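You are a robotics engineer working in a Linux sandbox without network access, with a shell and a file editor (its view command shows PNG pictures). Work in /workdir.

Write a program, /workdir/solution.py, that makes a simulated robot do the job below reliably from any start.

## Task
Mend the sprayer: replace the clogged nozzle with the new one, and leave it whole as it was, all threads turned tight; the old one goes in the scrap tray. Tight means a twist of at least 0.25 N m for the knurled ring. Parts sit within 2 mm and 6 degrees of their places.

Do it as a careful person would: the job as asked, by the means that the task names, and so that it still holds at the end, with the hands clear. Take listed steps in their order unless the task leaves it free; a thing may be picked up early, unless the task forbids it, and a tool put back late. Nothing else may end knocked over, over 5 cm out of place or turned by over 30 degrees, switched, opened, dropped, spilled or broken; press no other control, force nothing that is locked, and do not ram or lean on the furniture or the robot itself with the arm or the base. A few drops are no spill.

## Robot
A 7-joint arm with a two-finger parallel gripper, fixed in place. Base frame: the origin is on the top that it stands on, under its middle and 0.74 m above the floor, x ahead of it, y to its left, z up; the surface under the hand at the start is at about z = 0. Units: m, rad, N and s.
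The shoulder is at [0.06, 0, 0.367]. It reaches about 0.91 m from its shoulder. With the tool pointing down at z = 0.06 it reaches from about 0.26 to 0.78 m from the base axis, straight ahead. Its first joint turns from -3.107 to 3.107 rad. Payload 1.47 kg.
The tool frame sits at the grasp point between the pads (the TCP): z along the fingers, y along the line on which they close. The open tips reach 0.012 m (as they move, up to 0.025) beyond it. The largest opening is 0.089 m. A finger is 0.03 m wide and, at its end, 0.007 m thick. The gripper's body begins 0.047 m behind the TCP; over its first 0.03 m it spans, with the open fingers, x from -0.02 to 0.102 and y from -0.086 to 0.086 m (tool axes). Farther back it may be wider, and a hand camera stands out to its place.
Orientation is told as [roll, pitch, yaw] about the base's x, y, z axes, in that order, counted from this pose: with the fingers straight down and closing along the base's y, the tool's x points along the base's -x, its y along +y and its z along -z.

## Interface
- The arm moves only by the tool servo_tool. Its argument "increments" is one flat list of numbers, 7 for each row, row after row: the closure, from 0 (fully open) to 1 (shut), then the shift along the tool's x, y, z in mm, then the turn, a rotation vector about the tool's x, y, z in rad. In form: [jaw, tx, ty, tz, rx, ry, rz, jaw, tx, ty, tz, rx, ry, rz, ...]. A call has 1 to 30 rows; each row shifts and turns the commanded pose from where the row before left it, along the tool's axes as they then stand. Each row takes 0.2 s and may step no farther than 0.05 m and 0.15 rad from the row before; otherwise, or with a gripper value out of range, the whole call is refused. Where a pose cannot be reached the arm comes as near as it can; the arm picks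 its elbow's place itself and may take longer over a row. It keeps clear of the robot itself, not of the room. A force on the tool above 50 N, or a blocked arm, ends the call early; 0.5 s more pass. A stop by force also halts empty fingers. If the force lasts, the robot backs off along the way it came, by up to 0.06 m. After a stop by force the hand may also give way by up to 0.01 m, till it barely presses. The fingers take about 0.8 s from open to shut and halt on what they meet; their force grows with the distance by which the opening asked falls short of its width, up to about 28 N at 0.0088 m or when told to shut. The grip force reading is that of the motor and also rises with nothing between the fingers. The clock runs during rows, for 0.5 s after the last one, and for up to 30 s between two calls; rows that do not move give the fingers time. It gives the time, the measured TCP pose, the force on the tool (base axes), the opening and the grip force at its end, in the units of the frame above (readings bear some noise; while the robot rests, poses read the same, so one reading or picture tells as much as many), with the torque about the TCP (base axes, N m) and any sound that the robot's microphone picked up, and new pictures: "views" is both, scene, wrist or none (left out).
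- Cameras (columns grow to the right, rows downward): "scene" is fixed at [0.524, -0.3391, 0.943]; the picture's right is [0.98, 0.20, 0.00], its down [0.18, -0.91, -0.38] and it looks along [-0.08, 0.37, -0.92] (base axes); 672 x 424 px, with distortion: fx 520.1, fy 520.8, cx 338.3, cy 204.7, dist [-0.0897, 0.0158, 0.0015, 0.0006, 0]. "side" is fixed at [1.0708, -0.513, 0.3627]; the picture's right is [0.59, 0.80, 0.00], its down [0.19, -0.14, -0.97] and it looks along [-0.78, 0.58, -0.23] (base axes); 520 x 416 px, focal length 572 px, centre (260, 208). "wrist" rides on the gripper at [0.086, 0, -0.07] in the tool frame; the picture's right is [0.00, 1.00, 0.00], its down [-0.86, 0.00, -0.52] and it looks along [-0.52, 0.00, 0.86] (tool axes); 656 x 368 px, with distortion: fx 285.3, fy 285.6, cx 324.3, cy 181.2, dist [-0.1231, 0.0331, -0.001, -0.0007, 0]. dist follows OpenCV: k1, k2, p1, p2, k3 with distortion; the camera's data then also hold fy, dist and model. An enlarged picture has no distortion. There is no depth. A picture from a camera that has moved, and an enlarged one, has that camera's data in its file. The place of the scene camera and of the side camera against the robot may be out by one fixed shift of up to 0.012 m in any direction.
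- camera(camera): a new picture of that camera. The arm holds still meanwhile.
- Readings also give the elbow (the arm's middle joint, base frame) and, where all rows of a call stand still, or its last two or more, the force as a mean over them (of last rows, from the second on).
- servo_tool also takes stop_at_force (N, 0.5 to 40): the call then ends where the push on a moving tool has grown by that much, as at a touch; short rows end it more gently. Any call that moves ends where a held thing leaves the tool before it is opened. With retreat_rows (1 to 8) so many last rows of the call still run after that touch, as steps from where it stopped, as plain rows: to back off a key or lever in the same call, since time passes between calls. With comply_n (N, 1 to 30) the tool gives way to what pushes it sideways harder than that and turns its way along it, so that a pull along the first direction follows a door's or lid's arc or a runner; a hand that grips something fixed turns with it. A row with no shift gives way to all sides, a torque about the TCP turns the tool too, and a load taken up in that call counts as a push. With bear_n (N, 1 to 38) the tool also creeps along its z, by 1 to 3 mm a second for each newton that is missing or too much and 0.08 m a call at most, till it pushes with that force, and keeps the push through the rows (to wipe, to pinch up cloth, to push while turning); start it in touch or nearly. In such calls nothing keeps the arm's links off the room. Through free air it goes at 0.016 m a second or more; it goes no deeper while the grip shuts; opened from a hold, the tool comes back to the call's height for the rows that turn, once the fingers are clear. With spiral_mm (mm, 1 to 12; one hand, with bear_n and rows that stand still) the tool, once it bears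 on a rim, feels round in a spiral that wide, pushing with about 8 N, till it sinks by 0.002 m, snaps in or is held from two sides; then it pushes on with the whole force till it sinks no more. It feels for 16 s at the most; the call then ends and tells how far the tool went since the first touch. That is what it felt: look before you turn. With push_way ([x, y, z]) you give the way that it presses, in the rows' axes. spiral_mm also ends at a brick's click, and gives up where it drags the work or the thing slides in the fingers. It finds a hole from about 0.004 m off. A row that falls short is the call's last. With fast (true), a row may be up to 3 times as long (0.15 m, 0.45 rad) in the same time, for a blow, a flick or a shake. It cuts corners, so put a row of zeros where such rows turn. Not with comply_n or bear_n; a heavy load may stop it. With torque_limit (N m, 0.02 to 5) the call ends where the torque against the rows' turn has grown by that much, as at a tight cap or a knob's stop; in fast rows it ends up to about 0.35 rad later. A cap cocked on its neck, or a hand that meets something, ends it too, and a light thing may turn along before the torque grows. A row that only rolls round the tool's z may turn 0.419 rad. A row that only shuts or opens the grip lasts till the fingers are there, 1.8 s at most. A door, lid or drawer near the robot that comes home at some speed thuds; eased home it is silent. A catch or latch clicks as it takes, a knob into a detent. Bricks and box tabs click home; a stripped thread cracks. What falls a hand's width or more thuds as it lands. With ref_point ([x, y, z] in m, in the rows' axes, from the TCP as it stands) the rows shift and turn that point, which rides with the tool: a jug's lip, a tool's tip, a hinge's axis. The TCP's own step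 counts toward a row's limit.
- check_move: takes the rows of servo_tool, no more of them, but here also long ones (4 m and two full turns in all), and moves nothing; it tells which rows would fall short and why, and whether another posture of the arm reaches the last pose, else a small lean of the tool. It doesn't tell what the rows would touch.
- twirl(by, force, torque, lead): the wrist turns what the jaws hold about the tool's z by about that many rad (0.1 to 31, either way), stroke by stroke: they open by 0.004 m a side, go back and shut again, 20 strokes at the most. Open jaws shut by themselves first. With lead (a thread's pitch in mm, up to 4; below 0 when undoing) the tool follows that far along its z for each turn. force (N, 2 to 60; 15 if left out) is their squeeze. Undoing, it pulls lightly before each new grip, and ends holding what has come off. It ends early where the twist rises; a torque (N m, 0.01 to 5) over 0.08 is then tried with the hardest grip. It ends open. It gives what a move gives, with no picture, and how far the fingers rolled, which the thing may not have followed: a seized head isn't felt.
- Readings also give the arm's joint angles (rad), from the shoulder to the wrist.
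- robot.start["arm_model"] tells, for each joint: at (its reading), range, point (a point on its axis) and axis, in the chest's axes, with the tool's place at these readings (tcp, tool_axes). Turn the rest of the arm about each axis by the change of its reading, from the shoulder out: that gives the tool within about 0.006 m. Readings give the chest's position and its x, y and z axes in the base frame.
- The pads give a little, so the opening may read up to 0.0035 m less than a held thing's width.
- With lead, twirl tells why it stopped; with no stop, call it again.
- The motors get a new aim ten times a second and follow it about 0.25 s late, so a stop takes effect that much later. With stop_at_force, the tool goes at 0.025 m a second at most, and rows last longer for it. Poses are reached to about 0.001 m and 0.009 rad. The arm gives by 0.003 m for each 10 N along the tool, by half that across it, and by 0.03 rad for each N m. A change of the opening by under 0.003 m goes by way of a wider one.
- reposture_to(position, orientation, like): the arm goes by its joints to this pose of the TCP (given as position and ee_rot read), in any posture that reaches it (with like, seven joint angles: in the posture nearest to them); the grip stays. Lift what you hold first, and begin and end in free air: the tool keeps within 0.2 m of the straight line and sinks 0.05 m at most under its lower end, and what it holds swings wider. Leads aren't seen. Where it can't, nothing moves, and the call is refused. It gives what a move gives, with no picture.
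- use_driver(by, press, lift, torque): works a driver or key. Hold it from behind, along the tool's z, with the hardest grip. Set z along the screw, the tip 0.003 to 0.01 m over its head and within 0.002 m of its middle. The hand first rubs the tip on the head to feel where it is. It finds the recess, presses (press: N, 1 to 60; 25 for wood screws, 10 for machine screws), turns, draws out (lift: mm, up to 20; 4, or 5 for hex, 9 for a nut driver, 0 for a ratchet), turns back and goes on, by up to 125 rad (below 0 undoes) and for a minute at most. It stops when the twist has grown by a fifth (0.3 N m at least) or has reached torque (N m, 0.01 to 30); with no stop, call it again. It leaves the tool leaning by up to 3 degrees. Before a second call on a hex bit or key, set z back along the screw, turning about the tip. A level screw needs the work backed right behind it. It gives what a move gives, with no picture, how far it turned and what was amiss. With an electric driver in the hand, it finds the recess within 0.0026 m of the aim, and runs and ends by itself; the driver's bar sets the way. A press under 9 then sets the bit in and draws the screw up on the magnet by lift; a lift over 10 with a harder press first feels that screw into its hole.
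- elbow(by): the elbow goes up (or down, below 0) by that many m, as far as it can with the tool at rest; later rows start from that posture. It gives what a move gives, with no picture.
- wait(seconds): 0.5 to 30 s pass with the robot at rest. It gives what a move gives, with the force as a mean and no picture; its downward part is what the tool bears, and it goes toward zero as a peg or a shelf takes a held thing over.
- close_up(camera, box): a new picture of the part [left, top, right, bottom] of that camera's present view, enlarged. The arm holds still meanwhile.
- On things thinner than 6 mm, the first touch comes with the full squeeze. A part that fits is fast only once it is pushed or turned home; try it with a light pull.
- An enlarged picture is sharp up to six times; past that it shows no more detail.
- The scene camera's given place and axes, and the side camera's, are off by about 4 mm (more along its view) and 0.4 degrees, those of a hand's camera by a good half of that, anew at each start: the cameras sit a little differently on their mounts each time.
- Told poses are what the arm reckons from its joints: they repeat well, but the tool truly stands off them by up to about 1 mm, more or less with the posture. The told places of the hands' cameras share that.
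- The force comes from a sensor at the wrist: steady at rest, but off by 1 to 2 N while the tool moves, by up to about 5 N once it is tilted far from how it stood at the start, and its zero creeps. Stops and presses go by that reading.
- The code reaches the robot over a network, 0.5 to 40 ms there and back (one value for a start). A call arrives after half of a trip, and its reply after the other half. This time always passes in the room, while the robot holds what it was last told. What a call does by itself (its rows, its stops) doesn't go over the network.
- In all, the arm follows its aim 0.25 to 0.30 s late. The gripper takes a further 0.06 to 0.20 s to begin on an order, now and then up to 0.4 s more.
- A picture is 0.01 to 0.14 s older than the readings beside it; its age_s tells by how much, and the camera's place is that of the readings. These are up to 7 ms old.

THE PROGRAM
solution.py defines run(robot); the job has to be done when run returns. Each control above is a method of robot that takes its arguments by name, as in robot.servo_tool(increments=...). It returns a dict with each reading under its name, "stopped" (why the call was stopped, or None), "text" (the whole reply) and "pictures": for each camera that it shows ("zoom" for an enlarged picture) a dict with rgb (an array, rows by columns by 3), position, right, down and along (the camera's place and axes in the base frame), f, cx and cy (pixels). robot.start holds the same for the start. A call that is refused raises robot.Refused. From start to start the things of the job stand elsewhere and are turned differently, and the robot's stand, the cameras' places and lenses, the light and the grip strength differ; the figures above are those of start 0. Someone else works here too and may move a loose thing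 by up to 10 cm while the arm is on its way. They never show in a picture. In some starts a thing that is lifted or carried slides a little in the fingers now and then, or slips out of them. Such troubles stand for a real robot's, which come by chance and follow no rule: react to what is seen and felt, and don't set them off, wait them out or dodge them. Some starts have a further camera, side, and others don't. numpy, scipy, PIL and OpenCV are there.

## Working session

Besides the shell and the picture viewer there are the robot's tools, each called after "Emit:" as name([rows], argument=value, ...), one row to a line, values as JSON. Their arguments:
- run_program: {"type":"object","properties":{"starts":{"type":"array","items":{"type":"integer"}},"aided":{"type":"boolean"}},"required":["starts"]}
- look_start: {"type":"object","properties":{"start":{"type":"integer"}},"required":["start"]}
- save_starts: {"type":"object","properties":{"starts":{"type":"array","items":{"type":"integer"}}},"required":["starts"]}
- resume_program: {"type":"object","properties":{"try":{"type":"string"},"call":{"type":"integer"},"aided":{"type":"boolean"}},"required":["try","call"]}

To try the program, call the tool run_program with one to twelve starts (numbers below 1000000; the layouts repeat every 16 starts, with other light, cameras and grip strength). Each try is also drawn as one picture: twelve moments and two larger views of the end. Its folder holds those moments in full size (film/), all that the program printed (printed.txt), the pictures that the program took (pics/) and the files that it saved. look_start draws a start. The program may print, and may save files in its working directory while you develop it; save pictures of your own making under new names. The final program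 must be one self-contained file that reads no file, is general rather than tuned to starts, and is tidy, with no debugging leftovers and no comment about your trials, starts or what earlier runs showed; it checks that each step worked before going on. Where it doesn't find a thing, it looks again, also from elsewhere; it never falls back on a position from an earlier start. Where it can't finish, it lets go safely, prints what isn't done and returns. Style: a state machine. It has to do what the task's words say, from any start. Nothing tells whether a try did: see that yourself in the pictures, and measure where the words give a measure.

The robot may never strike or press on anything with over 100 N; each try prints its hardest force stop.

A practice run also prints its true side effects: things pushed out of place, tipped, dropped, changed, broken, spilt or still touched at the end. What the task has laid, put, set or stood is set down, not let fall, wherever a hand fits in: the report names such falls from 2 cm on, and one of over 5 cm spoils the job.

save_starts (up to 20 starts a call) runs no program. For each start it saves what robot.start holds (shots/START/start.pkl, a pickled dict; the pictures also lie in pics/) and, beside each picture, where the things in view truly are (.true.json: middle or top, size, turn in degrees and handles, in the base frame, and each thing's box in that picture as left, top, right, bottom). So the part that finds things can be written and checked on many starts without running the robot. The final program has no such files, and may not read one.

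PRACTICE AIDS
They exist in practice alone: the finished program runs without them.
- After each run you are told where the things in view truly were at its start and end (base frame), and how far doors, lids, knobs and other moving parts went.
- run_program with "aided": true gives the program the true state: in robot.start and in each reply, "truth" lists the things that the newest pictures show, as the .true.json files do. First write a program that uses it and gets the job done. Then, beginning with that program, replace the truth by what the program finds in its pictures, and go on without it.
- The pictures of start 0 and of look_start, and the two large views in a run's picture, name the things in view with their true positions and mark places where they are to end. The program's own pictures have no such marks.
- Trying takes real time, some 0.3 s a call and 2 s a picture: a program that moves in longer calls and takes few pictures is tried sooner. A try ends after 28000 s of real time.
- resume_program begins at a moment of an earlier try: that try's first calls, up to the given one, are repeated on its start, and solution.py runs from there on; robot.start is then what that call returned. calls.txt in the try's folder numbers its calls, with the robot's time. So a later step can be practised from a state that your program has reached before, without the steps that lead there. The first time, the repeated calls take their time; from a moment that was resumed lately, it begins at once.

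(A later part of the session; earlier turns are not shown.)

```bash
cd /workdir; ls; ls runs; wc -l src/* dev/*
```

```text
__pycache__
dev
pics
runs
shots
solution.py
src
start0
002_start0
003_start0
004_start0
005_start0
006_start0
007_start0
008_start10
008_start12
008_start14
008_start15
008_start4
008_start7
009_start0
009_start12
009_start3
009_start8
010_start0
011_start17
011_start18
011_start21
011_start24
011_start25
011_start27
011_start29
011_start31
012_start0
013_start0
    24 src/00_head.py
   193 src/10_geometry.py
   121 src/20_models.py
   263 src/30_vision.py
   169 src/40_arm.py
   218 src/50_bench.py
   192 src/60_scout.py
   302 src/70_job.py
     3 dev/build.sh
    19 dev/cal1.py
    11 dev/chk_mount.py
    25 dev/common.py
    44 dev/dims.py
    20 dev/e1.py
    39 dev/e2.py
    36 dev/e3.py
    90 dev/e4.py
    36 dev/e5.py
    40 dev/e6.py
    14 dev/e7.py
    14 dev/e8.py
    50 dev/exp_lib.py
    12 dev/mont.py
     0 dev/mount0.pkl
    34 dev/rec.py
    31 dev/t_cal.py
    22 dev/t_survey.py
    45 dev/watch.py
  2067 total
```

```bash
cd /workdir; cat src/00_head* src/10_geometry* src/20_models*
```

```text
"""Mend the sprayer: swap its clogged nozzle for the new one and build it up again.

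All seeing is done with the hand camera, by laying models of the things over its pictures.
The same models keep the hand clear of its surroundings. Job is the state machine.
"""

import functools
import heapq
import itertools
import math
from dataclasses import dataclass

import cv2
import numpy as np
from scipy.spatial import ConvexHull
from scipy.spatial.transform import Rotation

MM = 0.001
DEG = math.pi / 180
UP = np.array([0.0, 0.0, 1.0])


class Trouble(Exception):
    """A step did not work; it may be tried again."""


# ---------------------------------------------------------------- geometry

CELL = 0.1 * MM


class Pose:
    """A rigid placement: position p (m) and rotation matrix R."""

    def __init__(self, p=(0, 0, 0), R=None):
        self.p = np.array(p, float)
        self.R = np.eye(3) if R is None else np.array(R, float)

    def __call__(self, points):
        return np.asarray(points, float) @ self.R.T + self.p

    def __mul__(self, other):
        return Pose(self(other.p), self.R @ other.R)

    def local(self, points):
        return (np.asarray(points, float) - self.p) @ self.R

    def inverse(self):
        return Pose(self.local([0, 0, 0]), self.R.T)

    def shifted(self, by):
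        return Pose(self.p + by, self.R)

    def spun(self, angle):
        """Turned about its own axis."""
        return Pose(self.p, self.R @ turn_z(angle))

    @property
    def axis(self):
        return self.R[:, 2]

    @property
    def yaw(self):
        return math.atan2(self.R[1, 0], self.R[0, 0])

    @property
    def tilt(self):
        return angle_between(self.axis, UP)


def turn(vector):
    return cv2.Rodrigues(np.array(vector, float))[0]


def turn_z(angle):
    return turn([0, 0, angle])


def turn_y(angle):
    return turn([0, angle, 0])


def turn_of(R):
    return Rotation.from_matrix(R).as_rotvec()


def unit(v):
    return v / (np.linalg.norm(v, axis=-1, keepdims=True) + 1e-12)


def length(v):
    return float(np.linalg.norm(v))


def angle_between(a, b):
    return math.acos(float(np.clip(np.dot(a, b), -1, 1)))


def shortest_turn(a, b):
    """The smallest rotation that takes direction a to direction b."""
    about = np.cross(a, b)
    if length(about) < 1e-9:
        about = np.cross(a, [0.6, 0.8, 0.0])
    return turn(unit(about) * angle_between(a, b))


def wrap(angle, period=2 * math.pi):
    return (angle + period / 2) % period - period / 2


def all_round(count):
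    return 2 * math.pi * np.arange(count) / count


def on_table(x, y, yaw=0.0, z=0.0):
    return Pose([x, y, z], turn_z(yaw))


class Shape:
    """A solid made of a turned profile and of blocks, given in mm.

    profile: its outline as (radius, height) corners, counter-clockwise.
    blocks: (x0, x1, y0, y1, z0, z1), optionally followed by the x0, x1, y0, y1 at z1.
    circles: (z, radius) of further visible circles round the axis.
    """

    def __init__(self, profile=(), blocks=(), circles=(), spacing=1.5):
        self.profile = np.array(profile, float).reshape(-1, 2) * MM
        self.spacing = spacing * MM
        self.blocks = [self._corners(*block) for block in blocks]
        self.faces = [np.unique(ConvexHull(block).equations.round(7), axis=0) for block in self.blocks]
        curves = [self._circle(z, r) for r, z in self.profile[1:] if r > 0]
        curves += [self._circle(z * MM, r * MM) for z, r in circles]
        for block, i in itertools.product(self.blocks, range(4)):
            j = (i + 1) % 4
            curves += [self._line(block[a], block[b]) for a, b in ((i, j), (i + 4, j + 4), (i, i + 4))]
        self.creases = np.concatenate(curves)
        self.points = np.concatenate([self.creases[::2, 0], *self.blocks])
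        self.low, self.high = self.points.min(0), self.points.max(0)
        self.middle = (self.low + self.high) / 2
        self.radius = np.linalg.norm(self.points - self.middle, axis=1).max()
        self.section = np.zeros((1, 1), bool)
        if len(self.profile):
            cells = np.round(self.profile / CELL).astype(np.int32)
            section = np.zeros((cells[:, 1].max() + 3, cells[:, 0].max() + 3), np.uint8)
            cv2.fillPoly(section, [cells], 1)
            section[0] = 0
            self.section = cv2.erode(section, np.ones((3, 3), np.uint8)).astype(bool)

    @staticmethod
    def _corners(x0, x1, y0, y1, z0, z1, *top):
        ends = ((x0, x1, y0, y1, z0), (*(top or (x0, x1, y0, y1)), z1))
        return MM * np.array([(x, y, z) for a, b, c, d, z in ends for x, y in ((a, c), (b, c), (b, d), (a, d))])

    def _circle(self, z, r):
        a = all_round(max(8, int(2 * math.pi * r / self.spacing)))
        return np.stack([np.c_[r * np.cos(a), r * np.sin(a), z + 0 * a], np.c_[-np.sin(a), np.cos(a), 0 * a]], 1)

    def _line(self, a, b):
        count = max(1, int(length(b - a) / self.spacing))
        share = np.linspace(0.08, 0.92, count + 2)[1:-1, None]
        return np.stack([a + share * (b - a), np.tile(unit(b - a), (count, 1))], 1)

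    def _walls(self):
        return [(a, b) for a, b in zip(self.profile, self.profile[1:]) if b[1] - a[1] > 2 * MM]

    def edges(self, eye):
        """Points and directions of the creases, and of the outline as seen from eye."""
        curves = [self.creases]
        bearing, away = math.atan2(eye[1], eye[0]), length(eye[:2]) + 1e-9
        for (r0, z0), (r1, z1) in self._walls():
            cosine = (r0 + (r1 - r0) / (z1 - z0) * (eye[2] - z0)) / away
            if abs(cosine) < 1:
                for a in (bearing + math.acos(cosine), bearing - math.acos(cosine)):
                    c, s = math.cos(a), math.sin(a)
                    curves.append(self._line(np.array([r0 * c, r0 * s, z0]), np.array([r1 * c, r1 * s, z1])))
        return np.concatenate(curves)

    def _block_distances(self, points):
        return [(faces[:, :3] @ points.T + faces[:, 3:]).max(0) for faces in self.faces]

    def distance(self, points):
        """How far the points lie outside the shape at least; bores count as filled."""
        away, z = np.hypot(points[:, 0], points[:, 1]), points[:, 2]
        walls = [np.max([away - max(r0, r1), z0 - MM - z, z - z1 - MM], 0) for (r0, z0), (r1, z1) in self._walls()]
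        return np.min(self._block_distances(points) + walls, 0)

    def contains(self, points):
        rows, columns = self.section.shape
        inside = self.section[np.clip(points[:, 2] / CELL + 0.5, 0, rows - 1).astype(int),
                              np.clip(np.hypot(points[:, 0], points[:, 1]) / CELL + 0.5, 0, columns - 1).astype(int)]
        for distance in self._block_distances(points):
            inside |= distance < -CELL
        return inside

    def hides(self, points, eye):
        """Which of the points (in the shape's frame) the shape hides from eye."""
        ray = unit(eye - points)
        with np.errstate(divide="ignore", invalid="ignore"):
            a, b = (self.low - points) / ray, (self.high - points) / ray
        enter = np.maximum(np.fmin(a, b).max(1), 0.3 * MM)
        leave = np.minimum(np.fmax(a, b).min(1), np.linalg.norm(eye - points, axis=1))
        hidden = np.zeros(len(points), bool)
        near = leave > enter
        depth = enter[near, None] + (leave - enter)[near, None] * np.linspace(0, 1, 48) ** 1.5
        samples = points[near, None] + depth[..., None] * ray[near, None]
        hidden[near] = self.contains(samples.reshape(-1, 3)).reshape(-1, 48).any(1)
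        return hidden


def gap(a, pose_a, b, pose_b):
    """The least distance between two placed shapes, never overstated."""
    apart = length(pose_a(a.middle) - pose_b(b.middle)) - a.radius - b.radius
    if apart > 0.05:
        return apart
    a_in_b = pose_b.inverse() * pose_a
    return min(b.distance(a_in_b(a.points)).min(), a.distance(a_in_b.local(b.points)).min())


# ---------------------------------------------------------------- the things of the job

TABLE, WHITE, GREY, DARK, BROWN, BRASS, RED, BLUE, UNKNOWN = range(9)

NOZZLE = Shape([(0, 0), (6, 0), (7, 1), (7, 13), (11, 13), (11, 18.1), (7, 18.1), (7, 34.1), (2, 42.2), (0, 42.2)],
               circles=[(5.2, 7.1), (7, 7.1)], spacing=0.9)
BAFFLE = Shape([(8.2, 0), (15.15, 0), (15.15, 10), (8.2, 10), (7.5, 9.3), (7.5, 0.7), (8.2, 0)], spacing=1.1)
CAP = Shape([(7.5, 0), (16.55, 0), (16.55, 4.2), (12.6, 4.2), (12.6, 15.1), (11.6, 16.3), (2.9, 16.3), (2.9, 14),
             (7.5, 7), (7.5, 0)],
            blocks=[(6, 11.5, -4, 4, 16.3, 26.3, 8.8, 10.8, -3.8, 3.8),
                    (-11.5, -6, -4, 4, 16.3, 26.3, -10.8, -8.8, -3.8, 3.8)], spacing=1.1)
RING = Shape([(18.7, 0), (21.7, 0), (22.25, 0.5), (22.25, 29), (20.25, 31), (13.1, 31), (13.1, 27), (18.7, 27),
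              (18.7, 0)])
BOSS = Shape([(7.5, 85), (18, 85), (18, 99), (8.2, 99), (7.5, 98.3), (7.5, 85)])
BODY = Shape(blocks=[(-24, 24, -23, 23, 10, 85), (-34, -24, -32, 32, 10, 40), (24, 34, -32, 32, 10, 40),
                     (24, 47, -7, 7, 54, 70), (-47, -24, -7, 7, 40, 78)], spacing=4)
PLATE = Shape(blocks=[(-64.7, 64.7, -49.6, 49.6, 0, 10)], spacing=3)
TRAY = Shape(blocks=[(-75, -72, -55, 55, 4, 28), (72, 75, -55, 55, 4, 28), (-75, 75, -55, -52, 4, 28),
                     (-75, 75, 52, 55, 4, 28), (-75, 75, -55, 55, 0, 4)], spacing=4)
TRAY_FLOOR = 4 * MM
BLOCK = Shape(blocks=[(-45, 45, -20, 20, 0, 18)], spacing=3)
LEAFLET = Shape(blocks=[(-211, 211, -76, 118, 0, 265, -211, 211, 76, 78)], spacing=8)
STAND = Shape(blocks=[(-150, 138, -140, 240, 0, 105), (-10, 130, -70, 70, 100, 420)], spacing=12)
TABLE_TOP = Shape(blocks=[(-2000, 2000, -2000, 2000, -500, 0)], spacing=4000)


def marks(xs, ys, z):
    """Points (given in mm) at each x and y, mirrored into all four quarters."""
    return MM * np.unique([(a * x, b * y, z) for x in xs for y in ys for a in (1, -1) for b in (1, -1)], axis=0)


def panel_marks(xs, heights):
    """Points in the plane of the leaflet's sloping front."""
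    return MM * np.array([(side * x, -76 + 152 * z / 265, z) for x in xs for z in heights for side in (1, -1)])


@dataclass(frozen=True, eq=False)
class Fixture:
    """A thing on the table, known by the colours at some of its points; the first lie round its axis."""
    name: str
    shape: Shape
    colours: tuple
    pattern: list


NOT_WHITE = (TABLE, GREY, DARK, BROWN, RED, BLUE)
SPRAYER = Fixture("sprayer", PLATE, (), [
    ((RED,), marks([4], [4], 130)), ((WHITE, GREY), marks([12.5], [12.5], 122)),
    ((BLUE,), marks([20], [20], 65)), ((WHITE, GREY, DARK), marks([45, 58], [25, 43], 10)),
    ((TABLE,), np.r_[marks([76], [20, 40], 5), marks([20, 55], [61], 5)])])
SCRAP_TRAY = Fixture("scrap tray", TRAY, (RED,), [
    ((RED,), marks([20], [20], 4)), ((RED,), np.r_[marks([70], [0, 40], 26), marks([0, 55], [50], 26)]),
    ((TABLE,), np.r_[marks([84], [0, 40], 24), marks([0, 55], [64], 24)])])
NOZZLE_BLOCK = Fixture("nozzle block", BLOCK, (WHITE, GREY, DARK), [
    ((WHITE,), marks([4], [4], 18)), ((WHITE,), marks([10, 39], [14], 18)),
    ((TABLE,), np.r_[marks([53], [12], 14), marks([0, 35], [28], 14)])])
LEAFLET_STAND = Fixture("leaflet", LEAFLET, tuple(range(UNKNOWN)), [
    ((WHITE,), marks([10], [10], 132)), ((WHITE,), panel_marks([40, 100, 160], [130, 180, 250])),
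    ((WHITE,), panel_marks([200], [15, 70, 130, 190, 250])),
    (NOT_WHITE, np.r_[panel_marks([235], [40, 130, 220]), panel_marks([50, 170], [295])]),
    ((TABLE,), marks([30, 110, 190], [0], 0) - [0, 0.088, 0])])


@dataclass(frozen=True, eq=False)
class Part:
    """A part of the sprayer. Heights are above its foot, or of its foot above the table."""
    name: str
    shape: Shape
    colours: tuple
    seat: float      # its foot when it is set on the sprayer
    mouth: float     # its foot once the sprayer has caught it
    grip: float      # the TCP when the hand holds it straight from above
    width: float     # its width there
    waist: float     # where it is widest, and so is held when the hand comes aslant
    lying: float     # its tilt when it lies on its side
    has_horns: bool = False


KNURLED_RING = Part("knurled ring", RING, (WHITE, GREY), 0.097, 0.106, 0.0345, 0.0445, 0.016, 90 * DEG)
AIR_CAP = Part("air cap", CAP, (RED,), 0.114, 0.123, 0.031, 0.0252, 0.002, 108 * DEG, has_horns=True)
BAFFLE_RING = Part("baffle ring", BAFFLE, (WHITE, GREY), 0.104, 0.123, 0.0267, 0.0303, 0.005, 90 * DEG)
OLD_NOZZLE = Part("clogged nozzle", NOZZLE, (BROWN,), 0.086, 0.0975, 0.0455, 0.014, 0.0155, 104 * DEG)
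NEW_NOZZLE = Part("new nozzle", NOZZLE, (BRASS,), 0.086, 0.0975, 0.0455, 0.014, 0.0155, 104 * DEG)
RING_HOME = 0.091
THREAD_PITCH = 1.5


def resting(shape, x, y, tilt=0.0, heading=0.0, spin=0.0, floor=0.0):
    """The pose of a shape that rests on the floor with its middle over x, y."""
    turned = Pose(R=turn_z(heading) @ turn_y(tilt) @ turn_z(spin))
    middle = turned(shape.middle)
    return turned.shifted([x - middle[0], y - middle[1], floor - turned(shape.points)[:, 2].min()])


def tip_reach(opening):
    """How far the fingertips stand beyond the TCP; they swing on links of 55 mm."""
    return 0.012 - 0.04204 + math.sqrt(0.055 ** 2 - (opening / 2 - 0.009) ** 2)


def finger_blocks(opening, extra=0.0):
    y, tip, x = opening / 2 / MM - extra, tip_reach(opening) / MM + extra, 15 + extra

    def span(side, thickness):
        return sorted((side * y, side * (y + thickness + 2 * extra)))

    return [block for side in (1, -1) for block in (
        (-x, x, *span(side, 7), tip - 10, tip), (-x, x, *span(side, 15), tip - 38, tip - 10),
        (-x - 5, x + 5, *span(side, 52), tip - 85, tip - 38, -x - 3, x + 3, *span(side, 24)))]


@functools.lru_cache
def hand_shape(opening):
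    """The fingers and, with 5 mm to spare, the gripper's body, the camera, its strut and the last link."""
    return Shape(blocks=[*finger_blocks(opening), (-43, 43, -55, 55, -150, -42, -25, 25, -51, 51),
                         (66, 112, -20, 20, -108, -62), (20, 90, -20, 20, -145, -92),
                         (-60, -20, -30, 30, -122, -71), (-44, 44, -44, 57, -290, -145)], spacing=8)


WRIST = Shape(blocks=[(-130, -20, -100, 100, -300, -195)], spacing=12)
```

```bash
cd /workdir; cat src/30_vision* src/40_arm*
```

```text
# ---------------------------------------------------------------- pictures

CAMERA_MOUNT = Pose([0.0856, 0.0, -0.0707], [[0, -0.8558, -0.5172], [1, 0, 0], [0, -0.5172, 0.8558]])
EDGE_CONTRAST = 1.6
# Each colour as it differs from the table's: log(red / green), log(blue / green), log(brightness).
SWATCHES = np.array([
    (TABLE, 0, 0, 0), (TABLE, 0, 0, -0.8), (WHITE, 0.16, 0.07, 0.35), (GREY, 0.13, 0.12, -0.45),
    (DARK, 0.1, 0.08, -1.6), (DARK, -0.12, 0.12, -1.4), (BROWN, 0.48, -0.24, -1.3), (BRASS, 0.42, -0.85, -0.8),
    (BRASS, 0.25, -0.45, 0.4), (RED, 0.65, 0.05, -0.1), (RED, 1.0, 0.03, -1.3), (BLUE, -0.3, 0.5, -0.5)])
TONE_WEIGHTS = np.array([1, 1, 0.15], np.float32)


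def tone(rgb):
    red, green, blue = np.moveaxis(np.log(cv2.GaussianBlur(rgb, (0, 0), 0.8) + 8), -1, 0)
    return np.stack([red - green, blue - green, (red + green + blue) / 3], -1)


def table_tone(views):
    """The table's colour in this light: the greenest of the large, well-lit surfaces."""
    tones = np.concatenate([tone(view.rgb)[::4, ::4].reshape(-1, 3) for view in views])
    tones = tones[tones[:, 2] > np.percentile(tones[:, 2], 35)]
    middle = np.median(tones[np.argsort(tones[:, 0] + tones[:, 1])[:len(tones) // 4]], 0)
    for _ in range(3):
        middle = np.median(tones[np.linalg.norm((tones - middle)[:, :2], axis=1) < 0.06], 0)
    return middle


class View:
    """A picture of the hand camera, with the hand's place and the camera's mount."""

    def __init__(self, picture, tcp, opening, mount):
        rgb = np.ascontiguousarray(picture["rgb"][..., :3])
        self.f, self.centre = picture["f"], np.array([picture["cx"], picture["cy"]], float)
        if picture.get("dist") is not None:
            plain = np.array([[self.f, 0, self.centre[0]], [0, self.f, self.centre[1]], [0, 0, 1]])
            lens = plain.copy()
            lens[1, 1] = picture.get("fy", self.f)
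            rgb = cv2.undistort(rgb, lens, np.array(picture["dist"], float), None, plain)
        self.rgb = rgb.astype(np.float32)
        self.size = np.array(rgb.shape[1::-1])
        self.image = 60 * np.log(cv2.GaussianBlur(self.rgb, (0, 0), 0.9) + 25)
        axes = np.c_[picture["right"], picture["down"], picture["along"]]
        self.tool = Pose(tcp, Rotation.from_matrix(axes @ CAMERA_MOUNT.R.T).as_matrix())
        self.fingers = (Shape(blocks=finger_blocks(opening, 1.0), spacing=20), self.tool)
        self.camera = self.tool * mount
        self.colours = None

    def project(self, points):
        q = self.camera.local(points)
        return self.f * q[..., :2] / np.maximum(q[..., 2:], 0.005) + self.centre

    def ray(self, pixel):
        return unit(self.camera.R @ [*(pixel - self.centre) / self.f, 1])

    def at_height(self, pixel, z):
        ray = self.ray(pixel)
        return self.camera.p + ray * (z - self.camera.p[2]) / min(ray[2], -0.001)

    def scale(self, point):
        """Pixels per metre at a point."""
        return self.f / max(self.camera.local(point)[2], 0.02)

    def cover(self, shape, pose):
        """The pixels that a shape covers; bores count as filled."""
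        mask = np.zeros(self.size[::-1], np.uint8)
        for piece in [shape.points] if len(shape.profile) else shape.blocks:
            if self.camera.local(pose(piece))[:, 2].max() > 0:
                cv2.fillConvexPoly(mask, cv2.convexHull(self.project(pose(piece)).round().astype(np.int32)), 1)
        return mask.astype(bool)

    def name_colours(self, table):
        tones = tone(self.rgb) - table
        apart = [np.square((tones - swatch) * TONE_WEIGHTS).sum(-1) for swatch in SWATCHES[:, 1:].astype(np.float32)]
        self.colours = SWATCHES[:, 0].astype(np.uint8)[np.argmin(apart, 0)]
        self.blank(*self.fingers)

    def blank(self, shape, pose):
        self.colours[self.cover(shape, pose)] = UNKNOWN

    def colour_at(self, points):
        column, row = np.moveaxis(self.project(points).round().astype(int) + 1, -1, 0)
        framed = np.pad(self.colours, 1, constant_values=UNKNOWN)
        return framed[row.clip(0, self.size[1] + 1), column.clip(0, self.size[0] + 1)]

    def sees(self, points, others=()):
        """Which points lie in the picture and are hidden neither by the fingers nor by the others."""
        pixels = self.project(points)
        seen = (pixels > 3).all(1) & (pixels < self.size - 4).all(1)
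        for shape, pose in (self.fingers, *others):
            seen[seen] = ~shape.hides(pose.local(points[seen]), pose.local(self.camera.p))
        return seen

    def outline(self, shape, pose, others=()):
        """The visible edge points of a shape: in its own frame, in the picture, and their normals there."""
        edges = shape.edges(pose.local(self.camera.p))
        edges = edges[self.sees(pose(edges[:, 0]), [(shape, pose), *others])]
        pixels = self.project(pose(edges[:, 0]))
        along = unit(self.project(pose(edges[:, 0] + CELL * edges[:, 1])) - pixels)
        return edges[:, 0], pixels, along[:, ::-1] * [1, -1]

    def nearest_edges(self, pixels, normals, reach):
        """For each pixel, the offset along its normal to a clear edge, and that edge's clearness (0 to 1)."""
        steps = np.arange(-math.ceil(reach) - 2.0, math.ceil(reach) + 2.5)
        line = pixels[:, None] + steps[None, :, None] * normals[:, None]
        aside = 1.5 * (normals[:, ::-1] * [1, -1])[:, None]
        left, middle, right = (cv2.remap(self.image, (line + k * aside).astype(np.float32), None,
                                         cv2.INTER_LINEAR, borderMode=cv2.BORDER_REPLICATE) for k in (-1, 0, 1))
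        mean = (left + middle + right) / 3
        across = np.linalg.norm(mean[:, 2:] - mean[:, :-2], axis=2) / 2
        along = np.linalg.norm(right - left, axis=2)[:, 2:-2] / 3
        before, peak, after = across[:, :-2], across[:, 1:-1], across[:, 2:]
        clear = clearness(peak, along) * ((peak >= before) & (peak > after))
        offset = steps[2:-2] + 0.5 * (before - after) / np.minimum(before - 2 * peak + after, -1e-6)
        best = np.argmax(clear * peak ** 0.15 * np.exp(-(steps[2:-2] / reach) ** 2), axis=1)
        rows = np.arange(len(pixels))
        return np.clip(offset[rows, best], -reach - 1, reach + 1), clear[rows, best]

    def edge_maps(self, count, shrink):
        """How clear an edge runs near each place, for so many directions, on a coarser grid."""
        image = cv2.GaussianBlur(self.image, (0, 0), 1.0)
        dy, dx = np.gradient(image, axis=(0, 1))
        slopes = [np.linalg.norm(math.cos(a) * dx + math.sin(a) * dy, axis=2) for a in all_round(count) / 2]
        near = np.ones((2 * shrink + 1,) * 2, np.uint8)
        return [cv2.dilate(clearness(across, slopes[k - count // 2]), near)[::shrink, ::shrink]
                for k, across in enumerate(slopes)]


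def clearness(across, along):
    excess = np.maximum(across - 1.5 * along, 0) ** 2
    return excess / (excess + EDGE_CONTRAST ** 2)


def fit(views, arrange, spread, others=(), reaches=(8, 5, 3, 2, 2)):
    """Adjusts numbers until the edges of a model lie on those of the pictures.

    arrange(numbers) gives the model as (shape, pose) pairs, and may set the views' cameras.
    spread is how far each number is expected to lie from zero; others only hide the model.
    Returns the numbers and the share of the model's edges borne out by the worst of the pictures.
    """
    spread = np.array(spread, float)
    numbers = np.zeros(len(spread))
    for reach in reaches:
        model = arrange(numbers)
        matches = []
        for view, (k, (shape, pose)) in itertools.product(views, enumerate(model)):
            points, pixels, normals = view.outline(shape, pose, [*model[:k], *model[k + 1:], *others])
            if len(points) >= 12:
                offset, clear = view.nearest_edges(pixels, normals, reach)
                matches.append((view, k, points, normals, pixels + offset[:, None] * normals, clear))
        if not matches:
            return numbers, 0.0

        def misses(values):
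            placed = arrange(values)
            return np.concatenate([((view.project(placed[k][1](points)) - found) * normals).sum(1)
                                   for view, k, points, normals, found, _ in matches])

        clear = np.concatenate([match[5] for match in matches])
        miss = misses(numbers)
        slope = np.stack([(misses(numbers + nudge) - miss) / 1e-3 for nudge in np.diag(spread * 1e-3)], 1)
        step = np.zeros(len(spread))
        for width in (reach, 0.6 * reach, 0.4 * reach, 0.4 * reach):
            weight = clear / (1 + ((miss + slope @ step) / width) ** 2) ** 2 / (6 * reach)
            step = -np.linalg.solve((slope.T * weight) @ slope + np.eye(len(spread)),
                                    slope.T @ (weight * miss) + numbers / spread)
        numbers = numbers + step * spread
    arrange(numbers)
    borne_out = clear * np.exp(-((miss + slope @ step) / 1.6) ** 2)
    owner = np.concatenate([[views.index(match[0])] * len(match[2]) for match in matches])
    return numbers, min(borne_out[owner == k].sum() / ((owner == k).sum() + 1e-6) for k in range(len(views)))


def refine(views, shape, pose, others=(), shift=(0.003, 0.003, 0.003), tilt=0.1, reaches=(12, 8, 5, 3, 2, 2)):
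    """Fits a shape's pose; shift (base axes) and tilt tell how far out it may be."""
    def placed(numbers):
        return (pose * Pose(shape.middle, turn(numbers[3:])) * Pose(-shape.middle)).shifted(numbers[:3])

    spread = np.maximum([*shift, tilt, tilt, 0.2 if shape.blocks else 0], 1e-6)
    numbers, support = fit(views, lambda n: [(shape, placed(n))], spread, others, reaches)
    return placed(numbers), support


def agreement(views, pattern, places):
    """How well the colours in the views agree with a pattern, for each place (x, y, yaw)."""
    x, y, yaw = places.T[:, :, None]
    score = np.ones(len(places))
    for colours, points in pattern:
        px, py, pz = points.T
        world = np.stack([x + np.cos(yaw) * px - np.sin(yaw) * py, y + np.sin(yaw) * px + np.cos(yaw) * py,
                          pz + 0 * x], -1)
        found = np.stack([view.colour_at(world) for view in views])
        score *= np.isin(found, colours).sum((0, 2)) / ((found != UNKNOWN).sum((0, 2)) + 0.2 * len(points))
    return score ** (1 / len(pattern))


GRID_STEP = 0.01
GRID = np.mgrid[-0.1:1.0:GRID_STEP, -0.9:0.9:GRID_STEP].transpose(1, 2, 0)


def locate(views, fixture):
    """Searches the whole table for a fixture's colours; gives its pose, or None."""
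    places = np.c_[GRID.reshape(-1, 2), np.zeros(GRID[..., 0].size)]
    places = places[agreement(views, fixture.pattern[:1], places) > 0.15]
    offsets = np.c_[np.zeros((24, 2)), all_round(24)]
    steps = np.array(list(itertools.product((-1, 0, 1), repeat=3))) * [0.006, 0.006, 0.1]
    for shrink in (1, 0.7, 0.5, 0.3, 0.2):
        places = (places[:, None] + offsets).reshape(-1, 3)
        score = agreement(views, fixture.pattern, places)
        places, offsets = places[np.argsort(-score)[:30]], steps * shrink
    if score.max(initial=0) < 0.6:
        return None
    x, y, yaw = places[0]
    pose = on_table(x, y, yaw)
    best = max(views, key=lambda view: np.count_nonzero(view.colour_at(pose(fixture.shape.points)) != UNKNOWN))
    return refine([best], fixture.shape, pose, shift=(0.004, 0.004, 0), tilt=0, reaches=(8, 6, 4, 3, 2))[0]


def patches(view, part, others):
    """Where the view shows patches of the part's colour and about its size, apart from the others."""
    mask = np.isin(view.colours, part.colours)
    for shape, pose in others:
        mask &= ~cv2.dilate(view.cover(shape, pose).astype(np.uint8), np.ones((5, 5), np.uint8)).astype(bool)
    mask = cv2.morphologyEx(mask.astype(np.uint8), cv2.MORPH_OPEN, np.ones((3, 3), np.uint8))
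    _, _, stats, middles = cv2.connectedComponentsWithStats(mask)
    for (_, _, width, height, area), middle in zip(stats[1:], middles[1:]):
        point = view.at_height(middle, part.shape.middle[2])
        size = 2 * part.shape.radius * view.scale(point)
        if area > 0.03 * size ** 2 and max(width, height) < 1.5 * size:
            yield point, area / size ** 2


def colour_share(view, part, pose):
    seen = view.colours[view.cover(part.shape, pose)]
    return np.isin(seen, part.colours).sum() / (np.count_nonzero(seen != UNKNOWN) + 1)


def best_matches(view, part, poses, count):
    """Slides the outline of each pose over the picture; gives the best few, moved to where they match."""
    shrink, directions, border = 4, 12, 100
    own_colour = cv2.blur(np.isin(view.colours, part.colours).astype(np.float32), (41, 41))[::shrink, ::shrink]
    maps = [np.pad(edges, border) for edges in view.edge_maps(directions, shrink)]
    rows, columns = own_colour.shape
    matches = []
    for pose in poses:
        middle = pose(part.shape.middle)
        _, pixels, normals = view.outline(part.shape, pose)
        offsets = ((pixels - view.project(middle)) / shrink).round().astype(int).clip(-border, border) + border
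        ways = (np.arctan2(normals[:, 1], normals[:, 0]) / math.pi * directions).round().astype(int) % directions
        score = sum(maps[way][v:v + rows, u:u + columns] for (u, v), way in zip(offsets, ways)) / (len(ways) + 20)
        score = score + 0.2 * cv2.dilate(own_colour, np.ones((21, 21), np.uint8))
        pixel = shrink * np.array(np.unravel_index(score.argmax(), score.shape)[::-1])
        matches.append((score.max(), pose.shifted(view.at_height(pixel, middle[2]) - middle)))
    return [pose for _, pose in sorted(matches, key=lambda match: -match[0])[:count]]


def meeting_point(views, points):
    """Where the views' lines of sight through the points come nearest, and by how much they miss."""
    rays = [unit(point - view.camera.p) for view, point in zip(views, points)]
    across = [np.eye(3) - np.outer(ray, ray) for ray in rays]
    meeting = np.linalg.lstsq(sum(across), sum(a @ p for a, p in zip(across, points)), rcond=None)[0]
    return meeting, sum(length(a @ (meeting - p)) for a, p in zip(across, points))


# ---------------------------------------------------------------- the arm and its camera

SHOULDER = np.array([0.06, 0.0])
FINGERS_DOWN = np.diag([1.0, -1.0, -1.0])
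FULL_OPENING = 0.089
MAX_SPIN = 2.6


def to_polar(pose):
    """A hand's pose as the arm sees it: reach, bearing, height, lean (sideways, inward) and spin."""
    x, y = pose.p[:2] - SHOULDER
    bearing = math.atan2(y, x)
    R = turn_z(-bearing) @ pose.R
    lean = shortest_turn(-UP, R[:, 2])
    return np.array([math.hypot(x, y), bearing, pose.p[2], *turn_of(lean)[:2], Pose(R=lean.T @ R).yaw])


def from_polar(reach, bearing, height, sideways=0.0, inward=0.0, spin=0.0):
    place = SHOULDER + reach * np.array([math.cos(bearing), math.sin(bearing)])
    return Pose([*place, height], turn_z(bearing) @ turn([sideways, inward, 0]) @ turn_z(spin) @ FINGERS_DOWN)


def trace(route, step=0.03, swing=0.14):
    """The poses along a route of polar places, at most step and swing apart."""
    poses = [from_polar(*route[0])]
    for a, b in zip(route, route[1:]):
        change = b - a
        way = length([change[0], max(a[0], b[0]) * change[1], change[2]])
        count = math.ceil(max(way / step, (abs(change[1]) + length(change[3:])) / swing) - 1e-6)
        poses += [from_polar(*(a + change * k / count)) for k in range(1, count + 1)]
    return poses


class Arm:
    """Moves the hand. The motors take aims in steps of 1 mm and half a degree, so the aim is kept apart
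    from the measured pose, and is only corrected for what such steps cannot explain."""

    POSE_STEP = np.array([0.6 * MM] * 3 + [0.005] * 3)

    def __init__(self, robot):
        self.robot, self.reply, self.jaw = robot, robot.start, 0.0
        self.aim = self.pose

    @property
    def pose(self):
        turned = Rotation.from_euler("xyz", self.reply["ee_rot"]).as_matrix()
        return Pose(self.reply["position"], turned @ np.diag([-1.0, 1.0, -1.0]))

    @property
    def polar(self):
        place, last_joint = to_polar(self.aim), self.reply["joint angles"][6]
        place[5] = wrap(place[5] + last_joint) - last_joint
        return place

    @property
    def opening(self):
        return self.reply["opening"]

    @property
    def is_holding(self):
        return self.opening > 0.005 and self.reply["finger_force"] > 5

    def near(self, pose):
        """The polar place of a pose that is reached without winding the wrist."""
        place, spin = to_polar(pose), self.polar[5]
        place[5] = spin + wrap(place[5] - spin)
        return place

    def _note(self, aim):
        off = aim.inverse() * self.pose
        off = np.r_[off.p, turn_of(off.R)]
        drift = np.where(abs(off) > 2 * self.POSE_STEP, off, off - 0.75 * off.clip(-self.POSE_STEP, self.POSE_STEP))
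        self.aim = aim * Pose(drift[:3], turn(drift[3:]))

    def _rows(self, poses):
        steps = [a.inverse() * b for a, b in zip(poses, poses[1:])]
        return [[self.jaw, *step.p / MM, *turn_of(step.R)] for step in steps]

    def _servo(self, poses, rests, **options):
        """Runs through the poses and rests for some rows; tells whether something stopped the hand."""
        held = self.is_holding and self.jaw == 1
        rows = self._rows(poses + poses[-1:] * rests)
        for first in range(0, len(rows), 30):
            self.reply = self.robot.servo_tool(increments=np.ravel(rows[first:first + 30]).tolist(), **options)
            if self.reply["stopped"] or (held and not self.is_holding):
                break
        self._note(poses[-1])
        if held and not self.is_holding:
            raise Trouble("the part slipped out of the fingers")
        return bool(self.reply["stopped"])

    def can_follow(self, route):
        rows = self._rows(trace([self.polar, *route], 0.12, 0.7))[:30]
        return not rows or "would fall short" not in self.robot.check_move(increments=np.ravel(rows).tolist())

    def follow(self, route, step=0.03):
        """Goes through free air, by way of the polar places."""
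        if self._servo(trace([self.polar, *route], step), 1):
            raise Trouble(f"the arm was stopped: {self.reply['stopped']}")
        if length(self.pose.p - from_polar(*route[-1]).p) > 0.01:
            raise Trouble("the arm fell short of its aim")

    def go(self, pose, step=0.02):
        self.follow([self.near(pose)], step)

    def settle(self, pose):
        """Goes to the pose as nearly as the motors allow."""
        for _ in range(4):
            self.go(pose)
            off = pose.inverse() * self.pose
            if length(off.p[:2]) < 0.6 * MM and abs(off.p[2]) < 0.8 * MM and length(turn_of(off.R)) < 0.008:
                break

    def feel(self, pose, force, step=0.004):
        """Goes slowly toward the pose; tells whether the hand met something on the way."""
        return self._servo(trace([self.polar, self.near(pose)], step), 1, stop_at_force=force)

    def unload(self):
        """Rises by as much as the arm has given under its push."""
        push = self.reply["contact_force"][2]
        if push > 2:
            self.go(self.aim.shifted(min(push, 12) * 0.25 * MM * UP))

    def bear(self, force, **options):
        """Presses along the fingers for a while."""
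        self._servo([self.aim], 12, bear_n=force, **options)

    def open_to(self, opening, unless_within=0.0):
        jaw = float(np.clip(1 - opening / FULL_OPENING, 0, 1))
        if abs(jaw - self.jaw) * FULL_OPENING > unless_within:
            self.jaw = jaw
            self._servo([self.aim], 3)

    def twirl(self, by, **options):
        """Turns the ring along its thread; gives the reason why it stopped, if any."""
        self.reply = self.robot.twirl(by=by, force=20, lead=math.copysign(THREAD_PITCH, by), **options)
        self.jaw = 1.0 if self.is_holding else 1 - self.opening / FULL_OPENING
        self._note(Pose(self.aim.p, self.pose.R))
        return self.reply["stopped"]


class Camera:
    """The hand camera."""

    def __init__(self, robot, arm):
        self.robot, self.arm = robot, arm
        self.mount, self.table = CAMERA_MOUNT, None
        self.lens = robot.start["pictures"]["wrist"]

    def _view(self, picture):
        view = View(picture, self.arm.pose.p, self.arm.opening, self.mount)
        if self.table is not None:
            view.name_colours(self.table)
        return view

    def look(self):
        return self._view(self.robot.camera(camera="wrist")["pictures"]["wrist"])

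    def look_at(self, point, span=0.125):
        """An enlarged picture, span wide at the point."""
        size = np.array(self.lens["rgb"].shape[1::-1])
        q = (self.arm.pose * self.mount).local(point)
        scale = self.lens["f"] / max(q[2], 0.05)
        half = size / 2 * min(1, span * scale / size[0])
        middle = np.clip(q[:2] * scale + [self.lens["cx"], self.lens["cy"]], half, size - half)
        box = np.r_[middle - half, middle + half].round().astype(int).tolist()
        return self._view(self.robot.close_up(camera="wrist", box=box)["pictures"]["zoom"])
```

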